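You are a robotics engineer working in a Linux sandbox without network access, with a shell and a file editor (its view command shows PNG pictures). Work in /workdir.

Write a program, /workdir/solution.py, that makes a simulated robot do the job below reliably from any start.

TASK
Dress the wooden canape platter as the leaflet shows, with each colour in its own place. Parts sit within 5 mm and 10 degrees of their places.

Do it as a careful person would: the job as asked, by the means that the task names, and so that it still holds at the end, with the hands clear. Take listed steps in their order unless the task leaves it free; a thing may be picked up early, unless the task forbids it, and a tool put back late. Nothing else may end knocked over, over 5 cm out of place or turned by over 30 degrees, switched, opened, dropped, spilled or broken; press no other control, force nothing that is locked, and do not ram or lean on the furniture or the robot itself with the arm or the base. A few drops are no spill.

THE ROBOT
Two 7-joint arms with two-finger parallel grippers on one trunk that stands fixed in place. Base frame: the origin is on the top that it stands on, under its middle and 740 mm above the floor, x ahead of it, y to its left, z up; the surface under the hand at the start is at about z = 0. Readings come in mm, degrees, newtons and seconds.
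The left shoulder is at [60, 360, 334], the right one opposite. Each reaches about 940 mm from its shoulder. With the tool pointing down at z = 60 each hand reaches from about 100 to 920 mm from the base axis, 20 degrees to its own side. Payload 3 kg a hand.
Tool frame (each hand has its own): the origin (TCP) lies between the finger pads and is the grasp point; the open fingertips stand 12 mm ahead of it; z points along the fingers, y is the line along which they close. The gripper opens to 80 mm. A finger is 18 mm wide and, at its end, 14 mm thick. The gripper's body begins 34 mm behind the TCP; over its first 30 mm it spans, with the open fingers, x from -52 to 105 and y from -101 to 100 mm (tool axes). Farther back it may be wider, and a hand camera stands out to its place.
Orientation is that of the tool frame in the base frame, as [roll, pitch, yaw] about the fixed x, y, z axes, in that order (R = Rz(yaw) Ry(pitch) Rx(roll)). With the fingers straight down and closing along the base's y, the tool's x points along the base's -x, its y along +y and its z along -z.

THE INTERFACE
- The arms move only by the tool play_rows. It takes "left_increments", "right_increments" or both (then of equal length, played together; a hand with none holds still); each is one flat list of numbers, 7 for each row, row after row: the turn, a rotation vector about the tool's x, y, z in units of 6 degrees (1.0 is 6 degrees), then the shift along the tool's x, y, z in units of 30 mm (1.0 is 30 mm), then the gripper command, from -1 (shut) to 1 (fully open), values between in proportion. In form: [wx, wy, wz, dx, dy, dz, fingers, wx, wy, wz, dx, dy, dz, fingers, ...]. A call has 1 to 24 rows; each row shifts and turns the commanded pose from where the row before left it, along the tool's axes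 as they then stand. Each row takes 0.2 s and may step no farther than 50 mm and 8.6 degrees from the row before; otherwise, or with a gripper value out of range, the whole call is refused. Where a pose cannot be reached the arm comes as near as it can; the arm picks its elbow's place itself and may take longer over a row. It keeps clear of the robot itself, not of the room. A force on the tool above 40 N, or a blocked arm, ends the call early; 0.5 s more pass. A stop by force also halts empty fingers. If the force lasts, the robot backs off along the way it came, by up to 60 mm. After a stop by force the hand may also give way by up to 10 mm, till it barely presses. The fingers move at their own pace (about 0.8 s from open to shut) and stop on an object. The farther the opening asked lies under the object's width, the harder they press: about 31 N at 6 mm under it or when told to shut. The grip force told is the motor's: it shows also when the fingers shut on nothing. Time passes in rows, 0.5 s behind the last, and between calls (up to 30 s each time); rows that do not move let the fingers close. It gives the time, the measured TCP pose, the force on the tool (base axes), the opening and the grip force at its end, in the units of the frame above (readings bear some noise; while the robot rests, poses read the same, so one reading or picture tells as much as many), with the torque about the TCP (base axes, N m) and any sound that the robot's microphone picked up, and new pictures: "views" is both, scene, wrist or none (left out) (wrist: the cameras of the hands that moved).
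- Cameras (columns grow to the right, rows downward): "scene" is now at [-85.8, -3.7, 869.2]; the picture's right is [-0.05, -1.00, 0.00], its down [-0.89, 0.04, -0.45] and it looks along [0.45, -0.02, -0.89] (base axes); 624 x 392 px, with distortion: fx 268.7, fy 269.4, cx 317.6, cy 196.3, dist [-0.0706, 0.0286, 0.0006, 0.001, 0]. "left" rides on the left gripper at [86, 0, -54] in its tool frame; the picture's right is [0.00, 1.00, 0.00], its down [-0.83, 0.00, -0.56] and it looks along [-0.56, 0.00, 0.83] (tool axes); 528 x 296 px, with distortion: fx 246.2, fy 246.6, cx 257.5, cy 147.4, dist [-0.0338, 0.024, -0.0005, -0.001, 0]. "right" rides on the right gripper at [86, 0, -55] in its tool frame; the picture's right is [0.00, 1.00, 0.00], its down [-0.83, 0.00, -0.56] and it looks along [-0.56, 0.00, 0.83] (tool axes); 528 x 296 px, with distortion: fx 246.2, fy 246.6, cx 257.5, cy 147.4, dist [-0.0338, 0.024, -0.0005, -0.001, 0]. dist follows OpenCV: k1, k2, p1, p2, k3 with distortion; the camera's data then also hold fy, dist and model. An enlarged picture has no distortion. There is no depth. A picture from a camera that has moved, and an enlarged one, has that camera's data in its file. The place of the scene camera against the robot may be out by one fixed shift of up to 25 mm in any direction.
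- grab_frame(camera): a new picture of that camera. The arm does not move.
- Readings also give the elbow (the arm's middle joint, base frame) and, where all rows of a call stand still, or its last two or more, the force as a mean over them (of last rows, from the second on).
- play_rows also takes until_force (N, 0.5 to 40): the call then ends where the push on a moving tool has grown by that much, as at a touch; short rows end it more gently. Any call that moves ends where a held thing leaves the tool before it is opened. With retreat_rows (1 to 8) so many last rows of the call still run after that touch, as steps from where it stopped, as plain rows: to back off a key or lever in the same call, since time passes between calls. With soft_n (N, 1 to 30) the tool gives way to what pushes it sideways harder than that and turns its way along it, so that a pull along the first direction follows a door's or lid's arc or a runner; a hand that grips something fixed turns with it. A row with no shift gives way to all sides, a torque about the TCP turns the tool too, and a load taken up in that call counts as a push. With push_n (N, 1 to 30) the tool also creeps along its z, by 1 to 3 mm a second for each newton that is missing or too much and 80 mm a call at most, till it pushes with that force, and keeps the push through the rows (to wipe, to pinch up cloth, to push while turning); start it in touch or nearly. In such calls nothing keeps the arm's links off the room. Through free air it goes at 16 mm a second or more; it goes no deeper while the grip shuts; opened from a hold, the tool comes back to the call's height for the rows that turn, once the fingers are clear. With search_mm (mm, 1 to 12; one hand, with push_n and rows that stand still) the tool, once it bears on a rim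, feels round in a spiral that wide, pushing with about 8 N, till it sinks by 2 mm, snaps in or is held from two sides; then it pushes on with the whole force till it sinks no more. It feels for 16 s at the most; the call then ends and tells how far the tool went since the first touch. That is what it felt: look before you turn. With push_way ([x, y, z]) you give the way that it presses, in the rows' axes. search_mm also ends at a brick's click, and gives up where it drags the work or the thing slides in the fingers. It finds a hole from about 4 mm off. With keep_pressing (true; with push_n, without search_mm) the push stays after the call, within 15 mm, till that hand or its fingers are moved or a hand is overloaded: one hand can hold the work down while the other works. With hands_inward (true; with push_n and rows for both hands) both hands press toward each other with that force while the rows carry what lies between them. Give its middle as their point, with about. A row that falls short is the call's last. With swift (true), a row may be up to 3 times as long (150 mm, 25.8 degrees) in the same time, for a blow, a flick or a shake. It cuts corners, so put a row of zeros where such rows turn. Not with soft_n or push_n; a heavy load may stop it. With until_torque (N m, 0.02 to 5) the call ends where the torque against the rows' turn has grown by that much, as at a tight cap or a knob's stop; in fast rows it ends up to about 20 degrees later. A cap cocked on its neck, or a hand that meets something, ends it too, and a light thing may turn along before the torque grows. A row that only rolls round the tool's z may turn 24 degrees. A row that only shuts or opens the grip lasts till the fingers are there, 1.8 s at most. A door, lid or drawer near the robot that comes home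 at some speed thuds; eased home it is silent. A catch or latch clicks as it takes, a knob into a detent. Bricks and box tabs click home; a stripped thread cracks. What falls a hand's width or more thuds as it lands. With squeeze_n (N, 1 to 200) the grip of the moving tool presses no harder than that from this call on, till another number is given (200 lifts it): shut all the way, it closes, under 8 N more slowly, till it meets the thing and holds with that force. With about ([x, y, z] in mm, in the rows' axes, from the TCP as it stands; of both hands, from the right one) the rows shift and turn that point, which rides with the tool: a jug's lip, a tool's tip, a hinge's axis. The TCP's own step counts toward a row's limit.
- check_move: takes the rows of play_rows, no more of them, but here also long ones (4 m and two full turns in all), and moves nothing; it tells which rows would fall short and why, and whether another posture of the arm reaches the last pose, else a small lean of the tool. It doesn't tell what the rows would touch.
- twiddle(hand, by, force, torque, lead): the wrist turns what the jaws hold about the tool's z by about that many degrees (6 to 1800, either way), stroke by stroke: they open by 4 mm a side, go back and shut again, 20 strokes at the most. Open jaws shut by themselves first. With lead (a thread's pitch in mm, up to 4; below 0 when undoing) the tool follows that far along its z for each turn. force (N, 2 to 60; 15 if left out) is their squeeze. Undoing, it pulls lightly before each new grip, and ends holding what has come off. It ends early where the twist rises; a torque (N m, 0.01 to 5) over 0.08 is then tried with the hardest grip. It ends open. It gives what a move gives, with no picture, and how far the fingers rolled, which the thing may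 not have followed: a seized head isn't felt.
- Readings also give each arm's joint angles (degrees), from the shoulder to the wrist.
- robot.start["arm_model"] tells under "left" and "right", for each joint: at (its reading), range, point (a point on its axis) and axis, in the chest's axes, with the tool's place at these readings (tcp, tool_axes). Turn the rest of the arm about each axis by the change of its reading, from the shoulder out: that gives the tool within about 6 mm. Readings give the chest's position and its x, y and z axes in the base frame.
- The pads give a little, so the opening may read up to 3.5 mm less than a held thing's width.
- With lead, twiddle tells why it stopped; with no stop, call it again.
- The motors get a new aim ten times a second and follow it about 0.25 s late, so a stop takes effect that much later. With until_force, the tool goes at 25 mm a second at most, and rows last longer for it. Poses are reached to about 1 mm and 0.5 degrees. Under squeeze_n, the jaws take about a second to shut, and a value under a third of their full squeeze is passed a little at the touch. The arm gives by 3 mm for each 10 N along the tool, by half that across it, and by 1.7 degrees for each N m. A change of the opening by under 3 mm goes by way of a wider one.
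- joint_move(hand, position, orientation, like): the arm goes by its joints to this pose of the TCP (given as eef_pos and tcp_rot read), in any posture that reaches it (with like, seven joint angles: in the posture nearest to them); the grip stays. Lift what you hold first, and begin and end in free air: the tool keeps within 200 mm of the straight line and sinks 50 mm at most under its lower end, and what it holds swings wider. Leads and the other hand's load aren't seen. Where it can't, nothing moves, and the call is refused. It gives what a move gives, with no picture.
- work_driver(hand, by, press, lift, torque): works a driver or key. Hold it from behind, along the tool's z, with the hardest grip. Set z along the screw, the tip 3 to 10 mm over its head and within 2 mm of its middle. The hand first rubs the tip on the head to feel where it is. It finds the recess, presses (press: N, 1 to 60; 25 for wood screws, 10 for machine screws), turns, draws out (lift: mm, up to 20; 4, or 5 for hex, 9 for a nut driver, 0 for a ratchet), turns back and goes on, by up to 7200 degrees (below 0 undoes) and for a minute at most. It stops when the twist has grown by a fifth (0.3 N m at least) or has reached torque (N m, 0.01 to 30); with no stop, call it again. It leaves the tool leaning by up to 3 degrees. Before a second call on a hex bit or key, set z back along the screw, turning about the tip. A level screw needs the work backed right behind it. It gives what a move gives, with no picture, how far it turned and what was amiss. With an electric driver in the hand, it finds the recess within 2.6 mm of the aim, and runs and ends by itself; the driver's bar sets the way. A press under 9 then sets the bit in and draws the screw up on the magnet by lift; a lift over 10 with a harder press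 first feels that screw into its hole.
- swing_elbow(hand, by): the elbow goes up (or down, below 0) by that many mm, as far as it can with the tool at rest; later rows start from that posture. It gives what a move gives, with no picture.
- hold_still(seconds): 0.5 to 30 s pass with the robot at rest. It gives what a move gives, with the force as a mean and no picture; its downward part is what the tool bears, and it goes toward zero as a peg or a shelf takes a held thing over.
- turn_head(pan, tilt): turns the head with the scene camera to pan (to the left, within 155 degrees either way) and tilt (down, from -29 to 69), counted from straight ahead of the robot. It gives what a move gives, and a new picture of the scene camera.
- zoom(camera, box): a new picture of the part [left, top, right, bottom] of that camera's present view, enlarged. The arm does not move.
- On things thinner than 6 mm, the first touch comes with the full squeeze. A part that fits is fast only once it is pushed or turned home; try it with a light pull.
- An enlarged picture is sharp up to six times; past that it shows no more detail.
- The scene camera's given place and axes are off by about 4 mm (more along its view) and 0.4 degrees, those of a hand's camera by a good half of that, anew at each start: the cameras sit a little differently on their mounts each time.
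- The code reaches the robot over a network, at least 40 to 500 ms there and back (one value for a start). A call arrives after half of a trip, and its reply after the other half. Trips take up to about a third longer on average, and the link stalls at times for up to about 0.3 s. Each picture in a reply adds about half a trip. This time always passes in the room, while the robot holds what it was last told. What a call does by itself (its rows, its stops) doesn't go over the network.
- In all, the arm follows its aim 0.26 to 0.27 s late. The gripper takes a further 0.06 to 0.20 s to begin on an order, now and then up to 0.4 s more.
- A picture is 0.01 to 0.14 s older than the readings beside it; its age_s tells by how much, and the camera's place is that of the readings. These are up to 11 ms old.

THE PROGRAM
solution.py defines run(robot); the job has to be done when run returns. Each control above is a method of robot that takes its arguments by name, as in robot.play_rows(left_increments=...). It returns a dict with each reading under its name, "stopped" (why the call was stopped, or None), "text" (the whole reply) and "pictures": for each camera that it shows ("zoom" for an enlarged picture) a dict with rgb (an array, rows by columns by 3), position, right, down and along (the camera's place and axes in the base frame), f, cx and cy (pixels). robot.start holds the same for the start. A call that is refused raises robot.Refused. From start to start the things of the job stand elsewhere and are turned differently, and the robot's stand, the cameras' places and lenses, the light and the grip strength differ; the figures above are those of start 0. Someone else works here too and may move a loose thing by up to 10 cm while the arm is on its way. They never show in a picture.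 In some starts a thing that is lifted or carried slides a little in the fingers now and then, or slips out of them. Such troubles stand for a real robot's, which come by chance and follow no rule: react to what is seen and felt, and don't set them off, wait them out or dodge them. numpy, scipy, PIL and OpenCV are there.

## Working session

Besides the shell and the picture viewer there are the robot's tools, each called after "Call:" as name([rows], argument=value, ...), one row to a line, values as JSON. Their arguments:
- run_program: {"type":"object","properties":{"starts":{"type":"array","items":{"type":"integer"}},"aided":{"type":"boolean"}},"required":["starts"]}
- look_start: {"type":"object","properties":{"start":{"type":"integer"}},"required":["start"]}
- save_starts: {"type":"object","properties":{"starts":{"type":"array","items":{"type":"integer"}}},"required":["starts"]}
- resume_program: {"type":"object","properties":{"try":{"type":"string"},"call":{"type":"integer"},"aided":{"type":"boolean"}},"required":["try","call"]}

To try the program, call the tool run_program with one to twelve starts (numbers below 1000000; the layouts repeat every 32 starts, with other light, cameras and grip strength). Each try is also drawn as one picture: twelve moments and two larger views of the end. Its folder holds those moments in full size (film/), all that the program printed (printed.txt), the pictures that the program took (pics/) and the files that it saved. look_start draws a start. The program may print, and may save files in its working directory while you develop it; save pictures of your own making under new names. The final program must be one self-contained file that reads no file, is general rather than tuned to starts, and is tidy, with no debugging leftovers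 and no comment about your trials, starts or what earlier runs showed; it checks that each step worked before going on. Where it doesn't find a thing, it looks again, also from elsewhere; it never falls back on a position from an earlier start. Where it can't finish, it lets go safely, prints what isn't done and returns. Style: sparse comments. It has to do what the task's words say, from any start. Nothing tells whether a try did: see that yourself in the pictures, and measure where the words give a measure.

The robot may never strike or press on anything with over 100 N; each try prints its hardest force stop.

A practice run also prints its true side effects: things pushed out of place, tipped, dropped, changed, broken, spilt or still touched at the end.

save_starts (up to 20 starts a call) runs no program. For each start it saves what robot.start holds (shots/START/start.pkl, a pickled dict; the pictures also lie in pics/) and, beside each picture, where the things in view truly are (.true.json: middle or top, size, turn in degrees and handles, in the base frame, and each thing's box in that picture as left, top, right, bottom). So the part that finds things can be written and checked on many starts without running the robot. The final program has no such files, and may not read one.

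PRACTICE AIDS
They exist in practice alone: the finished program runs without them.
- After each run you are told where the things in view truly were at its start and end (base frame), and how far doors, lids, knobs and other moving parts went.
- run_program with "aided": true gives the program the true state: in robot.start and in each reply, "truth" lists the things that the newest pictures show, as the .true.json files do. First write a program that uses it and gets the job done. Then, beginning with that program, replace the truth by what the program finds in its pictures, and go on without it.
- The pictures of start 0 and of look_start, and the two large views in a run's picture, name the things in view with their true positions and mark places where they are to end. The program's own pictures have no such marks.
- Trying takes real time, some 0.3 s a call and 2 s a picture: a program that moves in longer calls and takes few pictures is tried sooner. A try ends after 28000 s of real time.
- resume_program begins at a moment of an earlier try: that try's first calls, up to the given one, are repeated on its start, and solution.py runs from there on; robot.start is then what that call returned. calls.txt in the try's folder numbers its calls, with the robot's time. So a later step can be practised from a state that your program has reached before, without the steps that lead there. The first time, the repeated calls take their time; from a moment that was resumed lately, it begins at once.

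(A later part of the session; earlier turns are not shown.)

```bash
cd /workdir && cat src/j_job.py src/k_work.py
```

```text
# ---------------------------------------------------------------- getting about

SHIFTED = 1.8  # a platter that seems to have moved by less than this has not


class Scout:
    """Brings the hands and their cameras to where they are needed; one arm works while the other is parked."""

    def __init__(self, robot):
        self.link = Link(robot)
        self.hands = [Hand(self.link, name) for name in ("left", "right")]
        self.world = None

    def other(self, hand):
        return self.hands[1 - self.hands.index(hand)]

    def planner(self, hand):
        return Handler(self.world, hand.arm, self.other(hand).arm, PARKED)

    def change_cost(self, hand):
        return 0 if self.other(hand).parked else 1.5

    def travel(self, hand, goal):
        other = self.other(hand)
        if goal is not PARKED and not other.parked:
            self.travel(other, PARKED)
        way = Planner(self.world, hand.arm, other.arm, other.joints).way(hand.joints, goal, hand.opening, hand.held)
        if way is None:
            raise NoWay("there is no free way")
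        for q in way:
            hand.joint_move(q)

    def view(self, hand):
        """A picture of the table, less what the arms, the tall things and the held part hide of it."""
        view = hand.view()
        for solid in self.world.hulls():
            view.hide(solid)
        for each in self.hands:
            body = np.c_[each.arm.body(each.joints)[0], each.arm.radii + 5]
            for k in range(len(body) - (4 if each is hand else 1)):
                view.hide(body[k:k + 2])
        return view.without([hand.load] if hand.held else [])

    def look(self, target, distance, hands=None, **wishes):
        """A picture of the target by whichever hand gets it most easily."""
        for tries, scale in ((2, 1), (6, 1.3), (6, 1.8)):
            options = [(cost + self.change_cost(hand), hand, q) for hand in hands or self.hands for cost, q
                       in self.planner(hand).looks(target, distance * scale, hand.mount, hand.joints, tries, **wishes)]
            for _, hand, q in sorted(options, key=lambda option: option[0])[:3]:
                try:
                    self.travel(hand, q)
                except NoWay:
                    continue
                if not hand.held:
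                    hand.set_fingers(80)
                return self.view(hand)
        raise NoWay("no camera can be brought over that place")

    def take_in_room(self):
        for hand in self.hands:
            hand.set_fingers(80)
            hand.rise(max(480 - hand.pose[0][2], 0), step=35)
            hand.joint_move(PARKED)
        views = [hand.view() for hand in self.hands]
        back, right = find_walls(views)
        leaflets = find_leaflets(views, back, right)
        platter, _ = find_platter(views, (back - 640, right + 250), (leaflets[0][0] - 60, right + 950))
        self.world = world = World(back - 5, right, leaflets, platter)
        for view in views:
            for solid in world.hulls():
                view.hide(solid)
            world.note_table(view)

    def locate_platter(self, hands=None):
        """Find the platter's place anew from above; tells how far it has moved, and gives the last picture."""
        world, before = self.world, self.world.platter
        for reach, distance in ((130, 290), (300, 450), (500, 560)):
            corners = on_platter(world.platter, lattice(np.linspace(-150, 150, 7), [-70, 70], [DECK]))
            views = []
            for group in hands or [self.hands]:
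                with suppress(NoWay):
                    views.append(self.look(corners.mean(0), distance, group, wanted=corners))
            if not views:
                continue
            platter, share = world.fit_platter(views)
            if share < 0.55 or not platter_shows(views[-1].without(world.loose + world.placed), platter):
                platter, share = find_platter(views, world.platter[:2] - reach, world.platter[:2] + reach)
                note("platter found anew", platter, share)
                if share < 0.5:
                    continue
            moved = length(on_platter(platter, [(-108, 0, 0), (108, 0, 0)]) - on_platter(before, [(-108, 0, 0), (108, 0, 0)])).max()
            note("platter", platter, round(share, 2), moved)
            if hands or moved > SHIFTED:
                world.platter = platter
            for view in views:
                world.note_table(view)
            return moved, views[-1]
        raise Trouble("the platter is not to be found")

    def calibrate(self, hand):
        """Correct the aim of a hand's camera: the platter must show in one place however the hand is turned."""
        platter = self.world.platter
        views = [self.look(on_platter(platter, DECK * UP), 290, [hand], right=heading(platter[2] + roll)) for roll in (0, 90, 180)]
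        numbers, shares = fit_outline(views, askew_outline, [*platter, 0, 0, 0], [5, 5, 2, 0.25, 0.25, 0.25], [6, 3, 2])
        note("calibrated", hand.name, numbers[:3], 100 * numbers[3:], 100 * shares)
        if shares.min() > 0.55 and length(numbers[3:]) < 1:
            hand.mount = [turn("xyz", numbers[3:]) @ each for each in hand.mount]
            self.world.platter = numbers[:3]

    def search(self, enough, around=None):
        """Look over the table until enough() holds: first around a given point, then the most hidden part."""
        world = self.world
        grid = Grid((world.back - 880, world.right + 30), (world.back - 30, world.right + 1250), 20)
        cells = grid.points + 12 * UP
        unseen = np.min([screen.distance(cells) for screen in world.screens()], 0) > 0
        likely = Block([world.back - 760, world.right + 110, -FAR], [FAR, world.right + 1080, FAR]).distance(cells) < 0
        weight = 0.15 + likely + (0 if around is None else 10 * (length(cells - around) < 200))
        while unseen.any() and not enough():
            crowd = ndimage.gaussian_filter(unseen * weight, 5, mode="constant") * unseen
            target = cells.reshape(-1, 3)[crowd.argmax()]
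            with suppress(NoWay):
                view = self.look(target, 420, wanted=cells[unseen & (weight > 0.3 * crowd.max())])
                world.take_stock(view)
                in_sight = view.at(cv2.erode(view.open, np.ones((15, 15)), borderValue=0), cells) > 0.99
                unseen &= ~(in_sight & (length(cells - view.position) < SHARP))
            unseen &= length(cells - target) > 50


# ---------------------------------------------------------------- the job

class Job(Scout):
    def __init__(self, robot):
        super().__init__(robot)
        self.failed_at, self.lost_at = [], None

    def failures(self, part):
        return sum(length(part.middle - place) < 25 for place in self.failed_at)

    def plan(self, part, target, hands, rough=None):
        """The hand that best brings the part to target, and its stop; no stop if none can take it up."""
        return self.cheapest([(hand, self.planner(hand).transfer(part, target, hand.joints, rough)) for hand in hands])

    def cheapest(self, options):
        return min(options, key=lambda option: option[1].cost + self.change_cost(option[0]) if option[1] else FAR)

    def choose(self, target):
        """The part to deal with next for a target; those that have given trouble come last."""
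        world = self.world

        def candidates():
            return [part for part in world.loose if part.kind == target.kind]

        def hemmed_in(cone):
            rest = [part for part in world.loose if part is cone] + [target]
            return not any(self.planner(hand).amid(rest).pick_up(cone, makeshift_holds(cone), hand.joints, limit=7.5)
                           for hand in self.hands)

        self.search(candidates, self.lost_at)
        if target.kind == "tart" and not candidates():
            self.find_nested()
        if not candidates():
            raise Trouble(f"no {target.kind} is to be found")
        near = sorted(world.loose, key=lambda part: length(part.middle - target.middle))
        for part in near:  # a cone in its hole stands in the way of getting at those that lie close by
            if part.shape == target.shape == "cone" and length(part.middle - target.middle) < 240:
                if part.lying and self.failures(part) < 2 and hemmed_in(part):
                    return part
        return min((part for part in near if part.kind == target.kind), key=self.failures)

    def find_nested(self):
        """Look for a lost tart inside those on the platter, where its rim would stand higher than theirs."""
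        world = self.world
        for lower in [world.place(top) for top, _ in world.stacks() if top and top.kind == "tart"]:
            view = self.look(lower.middle, 220)
            views = [self.look(lower.middle, 220, unlike=view.axes[:, 2]), view]
            guess = Part("tart", lower.foot + 8 * UP, hidden_under=lower.foot[2] + lower.profile[-1, 0] + 1)
            upper = fit_part(views, guess, [4, 4, 4, 4, 4], [12, 6, 3, 2])
            note("nested", upper.middle - lower.middle, upper.axis * 100, upper.score, _cmp(upper))
            if upper.score > 0.5 and upper.middle[2] > lower.middle[2] + 5:
                return world.loose.append(upper)

    def study(self, part, target):
        """Look closely at a part. Gives it as now seen, with the best hand and stop for picking it up."""
        world, kind = self.world, part.kind
        place = self.lost_at = part.middle
        hand, stop = self.plan(part, target, self.hands)
        view = self.look(place, 250, [hand] if stop else None)
        self.settle_leaflets(view, place)
        world.take_stock(view)
        if part in world.loose:  # too much of it is hidden to find it afresh
            world.loose.remove(part)
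            world.loose += [seen for seen in [fit_resting(view, part)] if seen.score > 0.4]
        if self.failures(part) > 1:
            with suppress(NoWay):
                self.cross_check(part, view)
        part = min((part for part in world.loose if part.kind == kind), key=lambda part: length(part.middle - place), default=None)
        if part is None or length(part.middle - place) > 130:
            raise Trouble(f"the {kind} has gone from its place")
        if part.shape in ("tart", "cup") and kind in world.tumbled and not part.on_side:
            part = self.which_way_up(part, view)
        hand, stop = self.plan(part, target, [hand], roughness(view))
        if stop is None or stop.cost > 9:
            hand, stop = self.plan(part, target, self.hands, roughness(view))
        bearable = DETOUR + 7 + self.failures(part) if part.rolls else FUTILE
        if (part.lying or part.shape != "cone") and (stop is None or stop.cost > bearable):
            rolling = self.cheapest([(each, self.planner(each).roll(part, each.joints)) for each in self.hands])
            note("rather roll", stop and round(stop.cost, 1), rolling[1] and rolling[1].stroke)
            hand, stop = rolling if rolling[1] else (hand, stop)
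        note("plan", part.kind, hand.name, part.middle, stop and (round(stop.cost, 1), stop.direct, stop.R[:, 2].round(2) * 100, round(stop.opening)))
        return part, hand, stop

    def cross_check(self, part, view):
        """Look at a troublesome part from a second side; it may have landed on or against something."""
        world = self.world
        alike = [other for other in world.placed if other.kind == part.kind]
        views = [each.without(alike) for each in (self.look(part.middle, 250, unlike=view.axes[:, 2]), view)]
        found = find_perched(views, part.kind, part.middle + 35 * part.axis * (part.shape == "cone"))
        twins = [other for other in world.loose if other.kind == part.kind and length((other.middle - found.middle)[:2]) < 25]
        resting = [fit_part(views, twin, [3, 3, 1, 1, 1], [4, 2, 2]).score for twin in twins]
        note("cross", found.kind, found.middle, found.axis * 100, round(found.score, 2), [(t.middle, t.axis * 100) for t in twins], np.array(resting) * 100, _cmp(found))
        if found.score > max(resting + [0.45]) + 0.15:
            world.loose = [other for other in world.loose if other not in twins] + [found]

    def which_way_up(self, part, view):
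        """A tart or cup that stands on one of its ends, upright or upside down as a close look shows it."""
        if part.shape == "tart":
            upright = rim_shows(view, part)
        else:
            view = self.look(part.middle, 220)
            hand = min(self.hands, key=lambda hand: length(hand.pose[0] - view.tool[0]))
            upright = open_above(hand.enlarged(view, part.middle + 10 * UP, 20), part)
        note("way up", part.kind, upright, _cmp(part))
        if upright == part.lying:
            self.world.loose.remove(part)
            part = part.reversed()
            self.world.loose.append(part)
        return part

    def settle_leaflets(self, view, place):
        """Refine the place of a leaflet that stands near the work."""
        world = self.world
        for k, leaflet in enumerate(world.leaflets):
            if leaflet_block(leaflet).distance(place) < 140:
                bare = copy(view)
                bare.open = view.unmasked
                bare = bare.without(world.loose)
                fitted, (share,) = fit_outline([bare], easel_outline, leaflet, [0.5, 1.5, 0.08], [9, 4, 2])
                note("leaflet", k, leaflet, fitted - leaflet, share)
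                if share > 0.5:
                    world.leaflets[k] = fitted

    def lower(self, hand, p, R):
        """Go straight down to a pose, feeling for a touch; tells how far above it the hand stopped."""
        hand.line(p + max(hand.pose[0][2] - p[2], 8) * UP, R)
        touch = hand.line(p + 8 * UP, R, step=2.5, until_force=3)
        if not touch:
            hand.line(p + 7 * UP, R)
            touch = hand.line(p, R, step=1, until_force=3)
        miss = hand.pose[0] - p
        note("lowered", miss, bool(touch))
        return miss[2] if length(miss[:2]) < 3 else HOVER

    def approach(self, hand, stop):
        if not hand.held:
            hand.set_fingers(stop.opening)
        try:
            self.travel(hand, stop.hover)
        except NoWay:
            self.world.blocked.append((stop.p, stop.R))
            raise

    def roll(self, hand, part, stop):
        """Roll or drag a part out of a place where the fingers cannot get round it."""
        self.approach(hand, stop)
        if self.lower(hand, stop.p + 4 * UP, stop.R) < 3:
            start = stop.p - stop.stroke / 2
            hand.line(start + 4 * UP, stop.R, step=2, until_force=3)
            hand.line(start - 8 * UP, stop.R, step=1, until_force=3)
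            note("touched", hand.pose[0] - start)
            hand.line(hand.pose[0] + stop.stroke / 2, step=1.5, push_n=2, push_way=(-UP @ stop.R).tolist())
            note("pressed", hand.pose[0] - stop.p, hand.link.state[hand.name + "_ft_force"])
            hand.line(hand.pose[0] + stop.stroke / 2, step=2, until_force=8)
            note("rolled", hand.pose[0] - stop.p, hand.link.state[hand.name + "_ft_force"])
            part.foot = part.foot + stop.stroke / 3
        else:
            self.world.blocked.append((stop.p, stop.R))
        hand.rise(HOVER, step=10)

    def aim(self, hand, part, stop):
        """A last look from over a stop; gives the part as seen, and the stop's pose made to fit it."""
        view = hand.view()
        seen = fit_part([view], part, [4, 4, 1.2] + ([1, 4] if part.on_side else [0.5, 0.5]), [8, 4, 2])
        note("hover", seen, view)
        if seen.score < 0.3 / max(self.failures(part), 1) or length(seen.middle - part.middle) > 6:
            self.world.loose.remove(part)
            raise Trouble(f"the {part.kind} is no longer where it was")
        R = swing(part.axis, seen.axis) @ stop.R
        p = seen.middle + R @ stop.R.T @ (stop.p - part.middle)
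        p[2] = max(p[2], stop.p[2] - 1)
        return seen, p, R

    def pick_up(self, hand, part, stop):
        world = self.world
        self.approach(hand, stop)
        world.blocked.append((stop.p, stop.R))  # until it has worked
        seen, p, R = self.aim(hand, part, stop)
        short = self.lower(hand, p, R)
        if short > 3.5 and stop.opening > stop.span + 6:  # a finger may get past if it stays close to the part
            hand.rise(4)
            hand.set_fingers(stop.span + 4)
            short = self.lower(hand, p, R)
        if short > 3.5:
            hand.line(p + HOVER * UP, R)
            raise Trouble(f"the fingers do not get down to the {part.kind}")
        hand.set_fingers(0)
        world.loose.remove(part)
        note("shut", hand.opening)
        if abs(hand.opening + 1 - stop.width) > (7.5 if part.shape == "cone" or (part.shape == "tart" and part.lying) else 3.5):
            hand.set_fingers(stop.opening)
            hand.rise(HOVER)
            raise Trouble(f"the {part.kind} was not caught")
        hand.held, hand.taken = in_tool(seen, *hand.pose), R
        hand.held.foot[1] -= (hand.held.foot - hand.held.axis * (hand.held.foot @ hand.held.axis))[1]
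        hand.rise(HOVER, step=10)
        world.blocked.pop()

    def check_hold(self, hand):
        """Look how the part sits in the fingers. Gives the picture, and whether the part has slid."""
        view, expected, (p, R) = hand.view(), hand.load, hand.pose
        plain = expected.shape in ("tart", "cup")
        seen = near = fit_part([view], expected, [2 if plain else 0.5, 0.3, 0.6, 0.5, 0.3], [6, 4, 4], R)
        if near.score < 0.5 and expected.shape != "cone":  # too little of a held cone shows; a touch tells if it has slid
            pivot, slack = p + PAD * R[:, 2], [3, 0.5, 3] + ([4, 1] if plain else [0.1, 0.1])
            turns = [R @ turn("y", swung) @ R.T for swung in ((0, -12, 12, -25, 25) if plain else (0,))]
            fits = [fit_part([view], expected.moved(T, pivot - T @ pivot), slack, [14, 6, 4], R) for T in turns]
            seen = max(fits, key=lambda fit: fit.score - angle(fit.axis, expected.axis) / 150)
        note("held", seen, view, hand, near.score)
        clearly, shift = seen.score > max(near.score + 0.25, 0.55), seen.middle - expected.middle
        if clearly and not plain and length(np.cross(shift, unit(expected.middle - view.position))) > 1.5:
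            raise Trouble(f"the {expected.kind} has slid in the fingers")
        slid = plain and (clearly or (seen.score > 0.6 and length(shift) > 1.5))
        if slid:
            hand.held = in_tool(seen, p, R)
        return view.without([hand.load]), slid

    def release(self, hand, stop):
        hand.held = None
        hand.set_fingers(stop.opening)
        hand.rise(HOVER, step=10)

    def put_aside(self, hand):
        """Lay the held part on a free spot of the table."""
        R = hand.taken if hand.held.shape == "cone" else swing(hand.held.axis, UP)
        stop = self.planner(hand).aside(hand.held, R, hand.joints)
        note("aside", stop.p)
        self.approach(hand, stop)
        self.lower(hand, stop.p - 2 * UP, stop.R)
        self.world.loose.append(hand.load)
        self.release(hand, stop)

    def set_down(self, hand, slot):
        world, sure = self.world, False
        for _ in range(5):
            target = world.place(slot)
            stop = self.planner(hand).deliver(hand.held, target, hand.joints)
            if stop is None:
                break
            self.approach(hand, stop)
            view, slid = self.check_hold(hand)
            if slid:
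                continue
            if not sure and not platter_shows(view.without(world.placed + world.loose), world.platter):
                sure = self.locate_platter()[0] < SHIFTED
                continue
            if self.lower(hand, stop.p, stop.R) < (10 if target.shape == "cone" else 4):
                return self.release(hand, stop)
            hand.line(stop.p + HOVER * UP, stop.R)
            if self.locate_platter()[0] < SHIFTED:
                break
        raise Trouble(f"the {slot.kind} does not go into its place")

    def sighting(self, slot, view):
        """A slot's part as the picture shows it, and how far it is from its place."""
        target = self.world.place(slot)
        seen = fit_part([view], target, [3, 3, 0.2, 0.1, 0.1], [8, 4, 2])
        note("placed", seen, view, target)
        return seen, length(seen.middle - target.middle) if seen.score > 0.3 else FAR

    def confirm(self, slot, view):
        """Whether a slot's part is in its place. A doubt is settled from above; a part that sits badly counts as loose."""
        slot.filled = True
        for look in (lambda: view, lambda: self.locate_platter()[1], lambda: self.look(self.world.place(slot).middle, 190)):
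            seen, off = self.sighting(slot, look())
            if off < (6 if seen.shape == "cone" else 3.8):
                return True
        slot.filled = False
        if off < FAR:
            self.world.loose.append(seen)
        self.lost_at = seen.middle
        return False

    def fill(self, slot):
        """One go at filling a slot; what lies in its way is taken off first."""
        target = self.world.place(slot)
        bulk = target.balls()
        strays = [part for part in self.world.loose if (part.distance(bulk[:, :3]) < bulk[:, 3] + 5).any()]
        part = max(strays, key=lambda part: part.middle[2]) if strays else self.choose(target)
        self.failed_at.append(part.middle)
        part, hand, stop = self.study(part, target)
        if stop is None:
            raise Trouble(f"no hand can take up the {part.kind}")
        if stop.stroke is not None:
            return self.roll(hand, part, stop)
        self.pick_up(hand, part, stop)
        if not stop.direct or part.kind != slot.kind or len(strays) > 1:
            return self.put_aside(hand)
        self.set_down(hand, slot)
        if not self.confirm(slot, hand.view()):
            raise Trouble(f"the {slot.kind} does not sit in its place")

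    def recover(self, trouble):
        """After a mishap, get the hands empty and clear; if it came with a part in hand, see what the platter holds."""
        upset = any(hand.held for hand in self.hands)
        for _ in range(8):
            print(trouble)
            if isinstance(trouble, Slipped):
                upset, self.lost_at = True, trouble.place
            try:
                for hand in self.hands:
                    if hand.pose[0][2] < 70:
                        hand.rise(HOVER, step=10)
                    if hand.held:
                        self.put_aside(hand)
                return upset and self.inspect()
            except Trouble as next_trouble:
                trouble = next_trouble
        raise trouble

    def inspect(self):
        """See from above what the platter holds; a fallen part may have landed in place, or knocked another off."""
        world = self.world
        _, view = self.locate_platter()
        for top, upcoming in list(world.stacks()):
            astray = upcoming and upcoming.kind in world.lacking() and SHAPE[upcoming.kind] != "cup"
            seen, off = self.sighting(upcoming, view) if astray else (None, FAR)
            if off < 3 and seen.score > 0.6 and (seen.shape != "tart" or rim_shows(view, seen)):
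                upcoming.filled = True
            elif top and not self.confirm(top, view):
                print(f"the {top.kind} has left its place")
                world.tumbled.add(top.kind)
                return self.inspect()  # so may the one that was under it
        world.take_stock(view)

    def dress(self):
        self.take_in_room()
        self.locate_platter([[hand] for hand in self.hands])
        for hand in reversed(self.hands):
            with suppress(NoWay):
                self.calibrate(hand)
        world = self.world
        self.search(lambda: not world.lacking())
        note("stock", world)
        tries = dict.fromkeys(world.slots, 0)
        while step := next((step for step in world.steps if not all(slot.filled for slot in step)), None):
            slot = min((slot for slot in step if not slot.filled), key=lambda slot: tries[slot] // 3)
            tries[slot] += 1
            if tries[slot] > 18:
                raise Trouble(f"the {slot.kind} cannot be put in its place")
            try:
                self.fill(slot)
                if all(slot.filled for slot in step):
                    self.inspect()
            except Trouble as trouble:
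                world.tumbled.add(slot.kind)
                self.recover(trouble)

    def leave(self):
        """Let go of anything still held, as low as it will go, and take the hands away."""
        for hand in self.hands:
            with suppress(Trouble):
                if hand.held:
                    hand.line(hand.pose[0] - hand.load.bottom * UP, until_force=3)
                    hand.held = None
                    hand.set_fingers(hand.opening + 15)
                    hand.rise(HOVER)
            with suppress(Trouble):
                self.travel(hand, PARKED)


def run(robot):
    job = Job(robot)
    try:
        job.dress()
    except Trouble as trouble:
        print("Giving up:", trouble)
    if job.world is None:
        return print("Not done: nothing is on the platter.")
    job.leave()
    missing = [slot.kind for slot in job.world.slots if not slot.filled]
    print(f"Not done: the platter lacks {', '.join(missing)}." if missing else "The platter is dressed.")
```

Call:
run_program(starts=[864,867,870,875,882,886,889,892,866,868,880,887], aided=false)

```text
start 864: the program ran to its end; ended at 1138 s after 515 calls; force stops 0; side effects: none; picture: runs/054_start864/film.png
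truly, at the start (base frame, mm): canape platter middle [390.0, 0.0, 24.0], turned -90.0 degrees; tart shell middle [372.0, 266.0, 12.0], turned 42.0 degrees; beetroot cup middle [129.0, -42.0, 11.0], turned 10.0 degrees; mozzarella pearl middle [103.0, -222.0, 11.0], turned -133.0 degrees; salmon cone middle [368.0, 410.0, 11.0], turned 97.0 degrees; tart shell middle [269.0, 2.0, 8.0], turned -27.0 degrees; cucumber cup middle [266.0, -79.0, 11.0], turned -154.0 degrees; cherry tomato middle [220.0, -397.0, 11.0], turned -155.0 degrees; avocado cone middle [454.0, 354.0, 11.0], turned 75.0 degrees; tart shell middle [619.0, 315.0, 8.0], turned -90.0 degrees; beetroot cup middle [472.0, -261.0, 15.0], turned 166.0 degrees; mozzarella pearl middle [182.0, -188.0, 11.0], turned 2.0 degrees; avocado cone middle [208.0, 103.0, 11.0], turned -89.0 degrees; tart shell middle [508.0, 138.0, 8.0], turned -20.0 degrees; cucumber cup middle [500.0, -71.0, 11.0], turned -124.0 degrees; cherry tomato middle [215.0, -299.0, 11.0], turned 99.0 degrees
truly, at the end (base frame, mm): canape platter middle [390.0, 0.0, 24.0], turned -90.0 degrees; tart shell middle [360.0, 35.0, 23.0], turned 18.0 degrees; beetroot cup middle [359.0, 109.0, 30.0], turned 88.0 degrees; mozzarella pearl middle [359.0, -37.0, 47.0], turned -144.0 degrees; salmon cone middle [435.0, -108.0, 67.0], turned -155.0 degrees; tart shell middle [360.0, -108.0, 23.0], turned -5.0 degrees; cucumber cup middle [361.0, 36.0, 30.0], turned -142.0 degrees; cherry tomato middle [360.0, -108.0, 47.0], turned 175.0 degrees; avocado cone middle [435.0, 36.0, 67.0], turned 106.0 degrees; tart shell middle [360.0, -37.0, 23.0], turned -165.0 degrees; beetroot cup middle [359.0, -36.0, 30.0], turned 155.0 degrees; mozzarella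 pearl middle [360.0, 108.0, 47.0], turned 64.0 degrees; avocado cone middle [434.0, -36.0, 67.0], turned -82.0 degrees; tart shell middle [359.0, 107.0, 23.0], turned -30.0 degrees; cucumber cup middle [361.0, -108.0, 30.0], turned -139.0 degrees; cherry tomato middle [360.0, 37.0, 47.0], turned 86.0 degrees
the tart was not caught
the tart slipped out of the fingers
the avocado slipped out of the fingers
The platter is dressed.

start 867: the program ran to its end; ended at 1097 s after 496 calls; force stops 0; side effects: none; picture: runs/054_start867/film.png
truly, at the start (base frame, mm): canape platter middle [390.0, 50.0, 24.0], turned -90.0 degrees; tart shell middle [414.0, 452.0, 8.0], turned -90.0 degrees; beetroot cup middle [165.0, 11.0, 11.0], turned 123.0 degrees; mozzarella pearl middle [212.0, -67.0, 11.0], turned 106.0 degrees; salmon cone middle [612.0, 326.0, 11.0], turned 10.0 degrees; tart shell middle [121.0, 118.0, 8.0], turned 1.0 degrees; cucumber cup middle [455.0, -363.0, 11.0], turned 100.0 degrees; cherry tomato middle [223.0, -337.0, 11.0], turned 7.0 degrees; avocado cone middle [277.0, 159.0, 11.0], turned -116.0 degrees; tart shell middle [357.0, 363.0, 12.0], turned 124.0 degrees; beetroot cup middle [285.0, 58.0, 11.0], turned 103.0 degrees; mozzarella pearl middle [385.0, -363.0, 11.0], turned -76.0 degrees; avocado cone middle [507.0, 414.0, 11.0], turned 56.0 degrees; tart shell middle [212.0, 81.0, 8.0], turned 79.0 degrees; cucumber cup middle [280.0, -90.0, 11.0], turned 23.0 degrees; cherry tomato middle [228.0, 20.0, 11.0], turned 36.0 degrees
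truly, at the end (base frame, mm): canape platter middle [390.0, 50.0, 24.0], turned -90.0 degrees; tart shell middle [361.0, -59.0, 23.0], turned -171.0 degrees; beetroot cup middle [361.0, 14.0, 30.0], turned 144.0 degrees; mozzarella pearl middle [359.0, 157.0, 47.0], turned 135.0 degrees; salmon cone middle [434.0, 158.0, 67.0], turned -153.0 degrees; tart shell middle [360.0, 87.0, 23.0], turned -59.0 degrees; cucumber cup middle [361.0, -58.0, 30.0], turned -10.0 degrees; cherry tomato middle [360.0, -58.0, 47.0], turned -14.0 degrees; avocado cone middle [434.0, 86.0, 67.0], turned -149.0 degrees; tart shell middle [359.0, 14.0, 23.0], turned 108.0 degrees; beetroot cup middle [359.0, 158.0, 30.0], turned 101.0 degrees; mozzarella pearl middle [361.0, 14.0, 47.0], turned -54.0 degrees; avocado cone middle [434.0, 15.0, 67.0], turned -155.0 degrees; tart shell middle [359.0, 157.0, 23.0], turned 47.0 degrees; cucumber cup middle [360.0, 86.0, 30.0], turned 42.0 degrees; cherry tomato middle [360.0, 85.0, 47.0], turned 37.0 degrees
The platter is dressed.

start 870: the program ran to its end; ended at 1180 s after 513 calls; force stops 0; side effects: none; picture: runs/054_start870/film.png
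truly, at the start (base frame, mm): canape platter middle [354.0, -350.0, 24.0], turned -92.0 degrees; tart shell middle [321.0, -97.0, 12.0], turned 68.0 degrees; beetroot cup middle [464.0, -357.0, 11.0], turned 20.0 degrees; mozzarella pearl middle [196.0, -743.0, 11.0], turned -96.0 degrees; salmon cone middle [665.0, -56.0, 11.0], turned -127.0 degrees; tart shell middle [227.0, -72.0, 12.0], turned 86.0 degrees; cherry tomato middle [479.0, -420.0, 11.0], turned 176.0 degrees; avocado cone middle [176.0, 101.0, 11.0], turned 23.0 degrees; tart shell middle [373.0, 42.0, 8.0], turned 4.0 degrees; beetroot cup middle [464.0, -280.0, 11.0], turned 174.0 degrees; mozzarella pearl middle [630.0, -599.0, 11.0], turned -106.0 degrees; avocado cone middle [493.0, 23.0, 11.0], turned 15.0 degrees; tart shell middle [184.0, -231.0, 8.0], turned -158.0 degrees; cucumber cup middle [309.0, -751.0, 11.0], turned 93.0 degrees; cherry tomato middle [513.0, -635.0, 11.0], turned 56.0 degrees; salmon cone middle [21.0, -166.0, 11.0], turned 12.0 degrees
truly, at the end (base frame, mm): canape platter middle [354.0, -350.0, 24.0], turned -92.0 degrees; tart shell middle [325.0, -313.0, 23.0], turned 56.0 degrees; beetroot cup middle [323.0, -385.0, 30.0], turned 6.0 degrees; mozzarella pearl middle [328.0, -242.0, 47.0], turned -45.0 degrees; salmon cone middle [401.0, -244.0, 67.0], turned -125.0 degrees; tart shell middle [324.0, -385.0, 23.0], turned 72.0 degrees; cucumber cup middle [324.0, -314.0, 30.0], turned 150.0 degrees; cherry tomato middle [325.0, -315.0, 47.0], turned 176.0 degrees; avocado cone middle [398.0, -387.0, 67.0], turned -135.0 degrees; tart shell middle [322.0, -457.0, 23.0], turned -96.0 degrees; beetroot cup middle [326.0, -242.0, 30.0], turned -155.0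 degrees; mozzarella pearl middle [324.0, -385.0, 47.0], turned -66.0 degrees; avocado cone middle [399.0, -315.0, 67.0], turned -159.0 degrees; tart shell middle [326.0, -242.0, 23.0], turned -160.0 degrees; cucumber cup middle [322.0, -458.0, 30.0], turned 112.0 degrees; cherry tomato middle [321.0, -458.0, 47.0], turned 46.0 degrees
the beetroot is no longer where it was
the mozzarella is no longer where it was
The platter is dressed.

start 875: the program ran to its end; ended at 845 s after 425 calls; force stops 0; side effects: none; picture: runs/054_start875/film.png
truly, at the start (base frame, mm): canape platter middle [381.0, 10.0, 24.0], turned -87.0 degrees; tart shell middle [255.0, 326.0, 12.0], turned 113.0 degrees; beetroot cup middle [510.0, -113.0, 11.0], turned -95.0 degrees; mozzarella pearl middle [180.0, -254.0, 11.0], turned -35.0 degrees; salmon cone middle [471.0, 359.0, 11.0], turned -91.0 degrees; tart shell middle [351.0, 336.0, 12.0], turned -12.0 degrees; cucumber cup middle [216.0, 11.0, 11.0], turned 169.0 degrees; cherry tomato middle [190.0, -131.0, 11.0], turned 96.0 degrees; avocado cone middle [493.0, -14.0, 11.0], turned 129.0 degrees; tart shell middle [637.0, 274.0, 8.0], turned 139.0 degrees; beetroot cup middle [159.0, -55.0, 11.0], turned 96.0 degrees; mozzarella pearl middle [273.0, 21.0, 11.0], turned 103.0 degrees; avocado cone middle [359.0, 409.0, 11.0], turned 57.0 degrees; tart shell middle [235.0, 110.0, 8.0], turned 133.0 degrees; cucumber cup middle [359.0, -313.0, 15.0], turned 173.0 degrees; cherry tomato middle [509.0, -64.0, 11.0], turned -55.0 degrees
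truly, at the end (base frame, mm): canape platter middle [381.0, 10.0, 24.0], turned -87.0 degrees; tart shell middle [353.0, -28.0, 23.0], turned 169.0 degrees; beetroot cup middle [352.0, -27.0, 30.0], turned -103.0 degrees; mozzarella pearl middle [353.0, -26.0, 47.0], turned -63.0 degrees; salmon cone middle [419.0, 120.0, 67.0], turned -27.0 degrees; tart shell middle [348.0, 45.0, 23.0], turned -52.0 degrees; cucumber cup middle [349.0, 45.0, 30.0], turned -169.0 degrees; cherry tomato middle [357.0, -100.0, 47.0], turned 124.0 degrees; avocado cone middle [423.0, 49.0, 67.0], turned -144.0 degrees; tart shell middle [356.0, -99.0, 23.0], turned 133.0 degrees; beetroot cup middle [345.0, 118.0, 30.0], turned 125.0 degrees; mozzarella pearl middle [345.0, 117.0, 47.0], turned 114.0 degrees; avocado cone middle [427.0, -24.0, 67.0], turned -111.0 degrees; tart shell middle [345.0, 117.0, 23.0], turned 91.0 degrees; cucumber cup middle [357.0, -100.0, 30.0], turned 177.0 degrees; cherry tomato middle [348.0, 45.0, 47.0], turned -57.0 degrees
The platter is dressed.

start 882: the program ran to its end; ended at 1338 s after 578 calls; force stops 0; side effects: none; picture: runs/054_start882/film.png
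truly, at the start (base frame, mm): canape platter middle [390.0, 0.0, 24.0], turned -103.0 degrees; tart shell middle [582.0, 354.0, 8.0], turned 174.0 degrees; beetroot cup middle [117.0, -160.0, 11.0], turned 80.0 degrees; mozzarella pearl middle [531.0, -373.0, 11.0], turned 62.0 degrees; salmon cone middle [685.0, 309.0, 11.0], turned -5.0 degrees; tart shell middle [82.0, 201.0, 8.0], turned -129.0 degrees; cucumber cup middle [257.0, -132.0, 11.0], turned 5.0 degrees; cherry tomato middle [97.0, -220.0, 11.0], turned -73.0 degrees; avocado cone middle [534.0, 106.0, 11.0], turned 0.0 degrees; tart shell middle [330.0, 341.0, 12.0], turned -44.0 degrees; beetroot cup middle [390.0, -237.0, 15.0], turned -94.0 degrees; mozzarella pearl middle [165.0, 56.0, 11.0], turned 135.0 degrees; avocado cone middle [467.0, 349.0, 11.0], turned 126.0 degrees; tart shell middle [188.0, 132.0, 8.0], turned 94.0 degrees; cucumber cup middle [349.0, -379.0, 11.0], turned -6.0 degrees; cherry tomato middle [480.0, -290.0, 15.0], turned 90.0 degrees
truly, at the end (base frame, mm): canape platter middle [390.0, 0.0, 24.0], turned -103.0 degrees; tart shell middle [338.0, -99.0, 23.0], turned 86.0 degrees; beetroot cup middle [353.0, -29.0, 30.0], turned 138.0 degrees; mozzarella pearl middle [353.0, -29.0, 47.0], turned 129.0 degrees; salmon cone middle [457.0, 95.0, 67.0], turned -158.0 degrees; tart shell middle [354.0, -29.0, 23.0], turned -126.0 degrees; cucumber cup middle [369.0, 41.0, 30.0], turned 45.0 degrees; cherry tomato middle [338.0, -99.0, 47.0], turned -61.0 degrees; avocado cone middle [426.0, -45.0, 67.0], turned -91.0 degrees; tart shell middle [368.0, 41.0, 23.0], turned -108.0 degrees; beetroot cup middle [384.0, 111.0, 30.0], turned -59.0 degrees; mozzarella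 pearl middle [384.0, 111.0, 47.0], turned 155.0 degrees; avocado cone middle [442.0, 25.0, 67.0], turned -112.0 degrees; tart shell middle [385.0, 112.0, 23.0], turned 87.0 degrees; cucumber cup middle [337.0, -99.0, 30.0], turned -19.0 degrees; cherry tomato middle [368.0, 40.0, 47.0], turned 79.0 degrees
the tart has gone from its place
the beetroot slipped out of the fingers
the avocado has gone from its place
the salmon has gone from its place
the avocado does not go into its place
The platter is dressed.

start 886: the program ran to its end; ended at 995 s after 467 calls; force stops 0; side effects: none; picture: runs/054_start886/film.png
truly, at the start (base frame, mm): canape platter middle [390.0, -200.0, 24.0], turned -90.0 degrees; tart shell middle [190.0, -186.0, 8.0], turned 25.0 degrees; beetroot cup middle [611.0, -463.0, 11.0], turned -29.0 degrees; salmon cone middle [601.0, 164.0, 11.0], turned 140.0 degrees; tart shell middle [96.0, 45.0, 8.0], turned 69.0 degrees; cucumber cup middle [244.0, -293.0, 11.0], turned 151.0 degrees; cherry tomato middle [541.0, -306.0, 11.0], turned -160.0 degrees; avocado cone middle [636.0, 79.0, 11.0], turned -56.0 degrees; tart shell middle [270.0, -107.0, 8.0], turned 12.0 degrees; beetroot cup middle [501.0, -235.0, 11.0], turned -70.0 degrees; mozzarella pearl middle [688.0, -459.0, 11.0], turned -141.0 degrees; avocado cone middle [511.0, 156.0, 11.0], turned -99.0 degrees; tart shell middle [269.0, -221.0, 8.0], turned -8.0 degrees; cucumber cup middle [536.0, -170.0, 11.0], turned -165.0 degrees; cherry tomato middle [488.0, -602.0, 11.0], turned 80.0 degrees; salmon cone middle [498.0, -58.0, 11.0], turned 18.0 degrees
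truly, at the end (base frame, mm): canape platter middle [390.0, -200.0, 24.0], turned -90.0 degrees; tart shell middle [360.0, -236.0, 23.0], turned 38.0 degrees; beetroot cup middle [359.0, -235.0, 30.0], turned 71.0 degrees; mozzarella pearl middle [360.0, -92.0, 47.0], turned 167.0 degrees; salmon cone middle [435.0, -308.0, 67.0], turned -137.0 degrees; tart shell middle [360.0, -308.0, 23.0], turned 120.0 degrees; cucumber cup middle [359.0, -163.0, 30.0], turned 152.0 degrees; cherry tomato middle [359.0, -163.0, 47.0], turned -128.0 degrees; avocado cone middle [435.0, -164.0, 67.0], turned -171.0 degrees; tart shell middle [360.0, -90.0, 23.0], turned 12.0 degrees; beetroot cup middle [360.0, -92.0, 30.0], turned -65.0 degrees; mozzarella pearl middle [359.0, -235.0, 47.0], turned -16.0 degrees; avocado cone middle [434.0, -236.0, 67.0], turned -126.0 degrees; tart shell middle [359.0, -163.0, 23.0], turned -3.0 degrees; cucumber cup middle [361.0, -307.0, 30.0], turned -171.0 degrees; cherry tomato middle [362.0, -307.0, 47.0], turned 87.0 degrees
The platter is dressed.

start 889: the program ran to its end; ended at 1115 s after 493 calls; force stops 0; side effects: none; picture: runs/054_start889/film.png
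truly, at the start (base frame, mm): canape platter middle [412.0, 12.0, 24.0], turned -93.0 degrees; tart shell middle [255.0, 341.0, 12.0], turned -110.0 degrees; beetroot cup middle [289.0, -358.0, 11.0], turned -106.0 degrees; mozzarella pearl middle [231.0, 46.0, 11.0], turned 142.0 degrees; salmon cone middle [113.0, 180.0, 11.0], turned -83.0 degrees; tart shell middle [268.0, 119.0, 8.0], turned -162.0 degrees; cucumber cup middle [213.0, -59.0, 11.0], turned -146.0 degrees; cherry tomato middle [209.0, -267.0, 11.0], turned -71.0 degrees; avocado cone middle [673.0, 279.0, 11.0], turned -129.0 degrees; tart shell middle [379.0, 389.0, 8.0], turned -10.0 degrees; beetroot cup middle [528.0, -122.0, 11.0], turned 109.0 degrees; mozzarella pearl middle [286.0, -127.0, 11.0], turned 1.0 degrees; avocado cone middle [454.0, 349.0, 11.0], turned 167.0 degrees; tart shell middle [581.0, 390.0, 8.0], turned 141.0 degrees; cucumber cup middle [453.0, -284.0, 15.0], turned 18.0 degrees; cherry tomato middle [632.0, -308.0, 11.0], turned -120.0 degrees
truly, at the end (base frame, mm): canape platter middle [412.0, 12.0, 24.0], turned -93.0 degrees; tart shell middle [383.0, 49.0, 23.0], turned -87.0 degrees; beetroot cup middle [380.0, -23.0, 30.0], turned -104.0 degrees; mozzarella pearl middle [387.0, 120.0, 47.0], turned 164.0 degrees; salmon cone middle [450.0, -99.0, 67.0], turned -79.0 degrees; tart shell middle [386.0, 122.0, 23.0], turned -132.0 degrees; cucumber cup middle [384.0, 49.0, 30.0], turned -127.0 degrees; cherry tomato middle [384.0, 49.0, 47.0], turned -27.0 degrees; avocado cone middle [453.0, -27.0, 67.0], turned -126.0 degrees; tart shell middle [381.0, -23.0, 23.0], turned 60.0 degrees; beetroot cup middle [386.0, 121.0, 30.0], turned 128.0 degrees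; mozzarella pearl middle [381.0, -23.0, 47.0], turned 30.0 degrees; avocado cone middle [457.0, 45.0, 67.0], turned -116.0 degrees; tart shell middle [377.0, -95.0, 23.0], turned 57.0 degrees; cucumber cup middle [377.0, -95.0, 30.0], turned 5.0 degrees; cherry tomato middle [377.0, -95.0, 47.0], turned -50.0 degrees
the cucumber is no longer where it was
the fingers do not get down to the salmon
The platter is dressed.

start 892: the program ran to its end; ended at 981 s after 457 calls; force stops 0; side effects: none; picture: runs/054_start892/film.png
truly, at the start (base frame, mm): canape platter middle [273.0, -105.0, 24.0], turned 58.0 degrees; tart shell middle [349.0, 149.0, 12.0], turned -4.0 degrees; beetroot cup middle [562.0, -454.0, 11.0], turned 22.0 degrees; mozzarella pearl middle [100.0, -219.0, 11.0], turned 41.0 degrees; salmon cone middle [484.0, -28.0, 11.0], turned -57.0 degrees; tart shell middle [170.0, 190.0, 8.0], turned -89.0 degrees; cucumber cup middle [447.0, -494.0, 11.0], turned -51.0 degrees; cherry tomato middle [420.0, -390.0, 15.0], turned 90.0 degrees; avocado cone middle [604.0, 189.0, 11.0], turned 94.0 degrees; tart shell middle [483.0, 258.0, 8.0], turned -56.0 degrees; beetroot cup middle [448.0, -334.0, 15.0], turned 133.0 degrees; mozzarella pearl middle [352.0, -479.0, 11.0], turned 33.0 degrees; avocado cone middle [491.0, -156.0, 11.0], turned 92.0 degrees; tart shell middle [453.0, 45.0, 8.0], turned 92.0 degrees; cucumber cup middle [575.0, -379.0, 11.0], turned -92.0 degrees; cherry tomato middle [523.0, -240.0, 11.0], turned 130.0 degrees
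truly, at the end (base frame, mm): canape platter middle [273.0, -105.0, 24.0], turned 58.0 degrees; tart shell middle [318.0, -90.0, 23.0], turned 14.0 degrees; beetroot cup middle [317.0, -91.0, 30.0], turned 106.0 degrees; mozzarella pearl middle [243.0, -214.0, 47.0], turned 59.0 degrees; salmon cone middle [179.0, -173.0, 67.0], turned -85.0 degrees; tart shell middle [281.0, -152.0, 23.0], turned -14.0 degrees; cucumber cup middle [357.0, -30.0, 30.0], turned 23.0 degrees; cherry tomato middle [357.0, -30.0, 47.0], turned 160.0 degrees; avocado cone middle [255.0, -51.0, 67.0], turned -108.0 degrees; tart shell middle [356.0, -31.0, 23.0], turned -111.0 degrees; beetroot cup middle [243.0, -213.0, 30.0], turned 103.0 degrees; mozzarella pearl middle [316.0, -91.0, 47.0], turned 125.0 degrees; avocado cone middle [217.0, -112.0, 67.0], turned -86.0 degrees; tart shell middle [243.0, -213.0, 23.0], turned 18.0 degrees; cucumber cup middle [281.0, -151.0, 30.0], turned -13.0 degrees; cherry tomato middle [281.0, -152.0, 47.0], turned 98.0 degrees
the tart is no longer where it was
the mozzarella does not sit in its place
The platter is dressed.

start 866: the program ran to its end; ended at 986 s after 452 calls; force stops 0; side effects: none; picture: runs/054_start866/film.png
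truly, at the start (base frame, mm): canape platter middle [390.0, -100.0, 24.0], turned -90.0 degrees; tart shell middle [326.0, 145.0, 12.0], turned -34.0 degrees; beetroot cup middle [580.0, -372.0, 11.0], turned 58.0 degrees; mozzarella pearl middle [175.0, -177.0, 11.0], turned 156.0 degrees; salmon cone middle [505.0, 47.0, 11.0], turned 90.0 degrees; tart shell middle [166.0, -70.0, 8.0], turned 113.0 degrees; cucumber cup middle [492.0, -508.0, 11.0], turned -53.0 degrees; cherry tomato middle [509.0, -103.0, 11.0], turned -2.0 degrees; avocado cone middle [365.0, 318.0, 11.0], turned -23.0 degrees; tart shell middle [614.0, 182.0, 8.0], turned 171.0 degrees; beetroot cup middle [258.0, -106.0, 11.0], turned -17.0 degrees; mozzarella pearl middle [300.0, -495.0, 11.0], turned 33.0 degrees; avocado cone middle [505.0, -45.0, 11.0], turned 95.0 degrees; tart shell middle [511.0, 267.0, 8.0], turned 93.0 degrees; cucumber cup middle [529.0, -183.0, 11.0], turned -131.0 degrees; cherry tomato middle [545.0, -234.0, 11.0], turned -95.0 degrees
truly, at the end (base frame, mm): canape platter middle [390.0, -100.0, 24.0], turned -90.0 degrees; tart shell middle [360.0, 8.0, 23.0], turned -37.0 degrees; beetroot cup middle [360.0, -136.0, 30.0], turned 109.0 degrees; mozzarella pearl middle [360.0, 8.0, 47.0], turned -155.0 degrees; salmon cone middle [434.0, 9.0, 67.0], turned 8.0 degrees; tart shell middle [360.0, -65.0, 23.0], turned 134.0 degrees; cucumber cup middle [359.0, -208.0, 30.0], turned -20.0 degrees; cherry tomato middle [360.0, -64.0, 47.0], turned -23.0 degrees; avocado cone middle [434.0, -136.0, 67.0], turned -136.0 degrees; tart shell middle [360.0, -136.0, 23.0], turned 155.0 degrees; beetroot cup middle [360.0, 9.0, 30.0], turned -36.0 degrees;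 mozzarella pearl middle [361.0, -136.0, 47.0], turned 104.0 degrees; avocado cone middle [434.0, -64.0, 67.0], turned -123.0 degrees; tart shell middle [361.0, -206.0, 23.0], turned 16.0 degrees; cucumber cup middle [361.0, -63.0, 30.0], turned -150.0 degrees; cherry tomato middle [359.0, -209.0, 47.0], turned -91.0 degrees
The platter is dressed.

start 868: the program ran to its end; ended at 1235 s after 500 calls; force stops 0; side effects: none; picture: runs/054_start868/film.png
truly, at the start (base frame, mm): canape platter middle [348.0, 28.0, 24.0], turned -176.0 degrees; tart shell middle [343.0, 393.0, 8.0], turned 69.0 degrees; beetroot cup middle [376.0, -353.0, 11.0], turned -41.0 degrees; mozzarella pearl middle [217.0, -196.0, 11.0], turned -5.0 degrees; salmon cone middle [144.0, 84.0, 11.0], turned -40.0 degrees; tart shell middle [185.0, 261.0, 8.0], turned 84.0 degrees; cucumber cup middle [378.0, -263.0, 15.0], turned -106.0 degrees; cherry tomato middle [133.0, -77.0, 11.0], turned -149.0 degrees; avocado cone middle [613.0, 363.0, 11.0], turned -77.0 degrees; tart shell middle [264.0, 435.0, 8.0], turned -166.0 degrees; beetroot cup middle [452.0, -271.0, 15.0], turned -10.0 degrees; mozzarella pearl middle [436.0, -93.0, 11.0], turned -39.0 degrees; avocado cone middle [453.0, 358.0, 11.0], turned -61.0 degrees; tart shell middle [351.0, 268.0, 12.0], turned -45.0 degrees; cucumber cup middle [246.0, -115.0, 11.0], turned 23.0 degrees; cherry tomato middle [410.0, -435.0, 11.0], turned 147.0 degrees
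truly, at the end (base frame, mm): canape platter middle [348.0, 28.0, 24.0], turned -176.0 degrees; tart shell middle [312.0, 56.0, 23.0], turned 108.0 degrees; beetroot cup middle [310.0, 54.0, 30.0], turned -1.0 degrees; mozzarella pearl middle [454.0, 66.0, 47.0], turned 39.0 degrees; salmon cone middle [459.0, -8.0, 67.0], turned -173.0 degrees; tart shell middle [382.0, 59.0, 23.0], turned 66.0 degrees; cucumber cup middle [238.0, 50.0, 30.0], turned -97.0 degrees; cherry tomato middle [381.0, 60.0, 47.0], turned -89.0 degrees; avocado cone middle [315.0, -18.0, 67.0], turned -164.0 degrees; tart shell middle [238.0, 50.0, 23.0], turned -24.0 degrees; beetroot cup middle [455.0, 66.0, 30.0], turned 56.0 degrees; mozzarella pearl middle [310.0, 55.0, 47.0], turned -30.0 degrees; avocado cone middle [386.0, -13.0, 67.0], turned 53.0 degrees; tart shell middle [453.0, 67.0, 23.0], turned -73.0 degrees; cucumber cup middle [381.0, 61.0, 30.0], turned 4.0 degrees; cherry tomato middle [238.0, 50.0, 47.0], turned -173.0 degrees
the mozzarella is no longer where it was
the fingers do not get down to the salmon
the salmon does not go into its place
the salmon slipped out of the fingers
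The platter is dressed.

start 880: the program ran to its end; ended at 1055 s after 516 calls; force stops 0; side effects: none; picture: runs/054_start880/film.png
truly, at the start (base frame, mm): canape platter middle [390.0, -100.0, 24.0], turned -90.0 degrees; tart shell middle [105.0, -3.0, 8.0], turned -117.0 degrees; beetroot cup middle [338.0, -386.0, 15.0], turned 112.0 degrees; mozzarella pearl middle [268.0, -101.0, 11.0], turned -37.0 degrees; salmon cone middle [656.0, 121.0, 11.0], turned 173.0 degrees; tart shell middle [420.0, 298.0, 8.0], turned 174.0 degrees; cucumber cup middle [512.0, -67.0, 11.0], turned -66.0 degrees; cherry tomato middle [283.0, -194.0, 11.0], turned 33.0 degrees; avocado cone middle [553.0, 248.0, 11.0], turned 92.0 degrees; tart shell middle [285.0, 232.0, 12.0], turned 23.0 degrees; beetroot cup middle [399.0, -462.0, 11.0], turned 115.0 degrees; mozzarella pearl middle [516.0, -129.0, 11.0], turned -151.0 degrees; avocado cone middle [438.0, 221.0, 16.0], turned 114.0 degrees; tart shell middle [244.0, -34.0, 8.0], turned -75.0 degrees; cucumber cup middle [189.0, -211.0, 11.0], turned -22.0 degrees; cherry tomato middle [506.0, -220.0, 11.0], turned 176.0 degrees
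truly, at the end (base frame, mm): canape platter middle [390.0, -100.0, 24.0], turned -90.0 degrees; tart shell middle [359.0, -63.0, 23.0], turned 172.0 degrees; beetroot cup middle [360.0, 9.0, 30.0], turned 163.0 degrees; mozzarella pearl middle [361.0, 8.0, 47.0], turned -25.0 degrees; salmon cone middle [434.0, -208.0, 67.0], turned 118.0 degrees; tart shell middle [361.0, -207.0, 23.0], turned 146.0 degrees; cucumber cup middle [362.0, -62.0, 30.0], turned -47.0 degrees; cherry tomato middle [361.0, -63.0, 47.0], turned 22.0 degrees; avocado cone middle [434.0, -136.0, 67.0], turned -118.0 degrees; tart shell middle [359.0, -137.0, 23.0], turned -19.0 degrees; beetroot cup middle [361.0, -136.0, 30.0], turned -165.0 degrees; mozzarella pearl middle [362.0, -136.0, 47.0], turned -161.0 degrees; avocado cone middle [434.0, -64.0, 67.0], turned -146.0 degrees; tart shell middle [360.0, 8.0, 23.0], turned -46.0 degrees; cucumber cup middle [359.0, -207.0, 30.0], turned -8.0 degrees; cherry tomato middle [359.0, -207.0, 47.0], turned 148.0 degrees
the salmon does not go into its place
The platter is dressed.

start 887: the program ran to its end; ended at 1345 s after 571 calls; force stops 0; side effects: none; picture: runs/054_start887/film.png
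truly, at the start (base frame, mm): canape platter middle [378.0, -93.0, 24.0], turned -96.0 degrees; tart shell middle [114.0, 34.0, 8.0], turned 73.0 degrees; beetroot cup middle [463.0, -511.0, 11.0], turned 71.0 degrees; mozzarella pearl middle [187.0, -214.0, 11.0], turned 0.0 degrees; salmon cone middle [666.0, 222.0, 11.0], turned -154.0 degrees; tart shell middle [175.0, -82.0, 8.0], turned 7.0 degrees; cucumber cup middle [562.0, -448.0, 11.0], turned -59.0 degrees; cherry tomato middle [102.0, -250.0, 11.0], turned 104.0 degrees; avocado cone middle [479.0, 223.0, 11.0], turned -97.0 degrees; tart shell middle [151.0, 245.0, 8.0], turned 102.0 degrees; beetroot cup middle [256.0, -80.0, 11.0], turned 167.0 degrees; mozzarella pearl middle [307.0, -510.0, 11.0], turned 123.0 degrees; avocado cone middle [342.0, 297.0, 16.0], turned -158.0 degrees; tart shell middle [513.0, -52.0, 8.0], turned 98.0 degrees; cucumber cup middle [513.0, -122.0, 11.0], turned 129.0 degrees; cherry tomato middle [249.0, -175.0, 11.0], turned -174.0 degrees
truly, at the end (base frame, mm): canape platter middle [378.0, -93.0, 24.0], turned -96.0 degrees; tart shell middle [352.0, -55.0, 23.0], turned 115.0 degrees; beetroot cup middle [344.0, -127.0, 30.0], turned 115.0 degrees; mozzarella pearl middle [360.0, 16.0, 47.0], turned 20.0 degrees; salmon cone middle [409.0, -206.0, 67.0], turned -82.0 degrees; tart shell middle [344.0, -126.0, 23.0], turned -40.0 degrees; cucumber cup middle [352.0, -55.0, 30.0], turned -4.0 degrees; cherry tomato middle [337.0, -197.0, 47.0], turned 148.0 degrees; avocado cone middle [419.0, -134.0, 67.0], turned -43.0 degrees; tart shell middle [337.0, -198.0, 23.0], turned 173.0 degrees; beetroot cup middle [359.0, 16.0, 30.0], turned 154.0 degrees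; mozzarella pearl middle [344.0, -126.0, 47.0], turned 163.0 degrees; avocado cone middle [426.0, -63.0, 67.0], turned -25.0 degrees; tart shell middle [359.0, 18.0, 23.0], turned 130.0 degrees; cucumber cup middle [336.0, -197.0, 30.0], turned 154.0 degrees; cherry tomato middle [351.0, -54.0, 47.0], turned -155.0 degrees
the tart was not caught
the cucumber slipped out of the fingers
the cucumber slipped out of the fingers
The platter is dressed.
```

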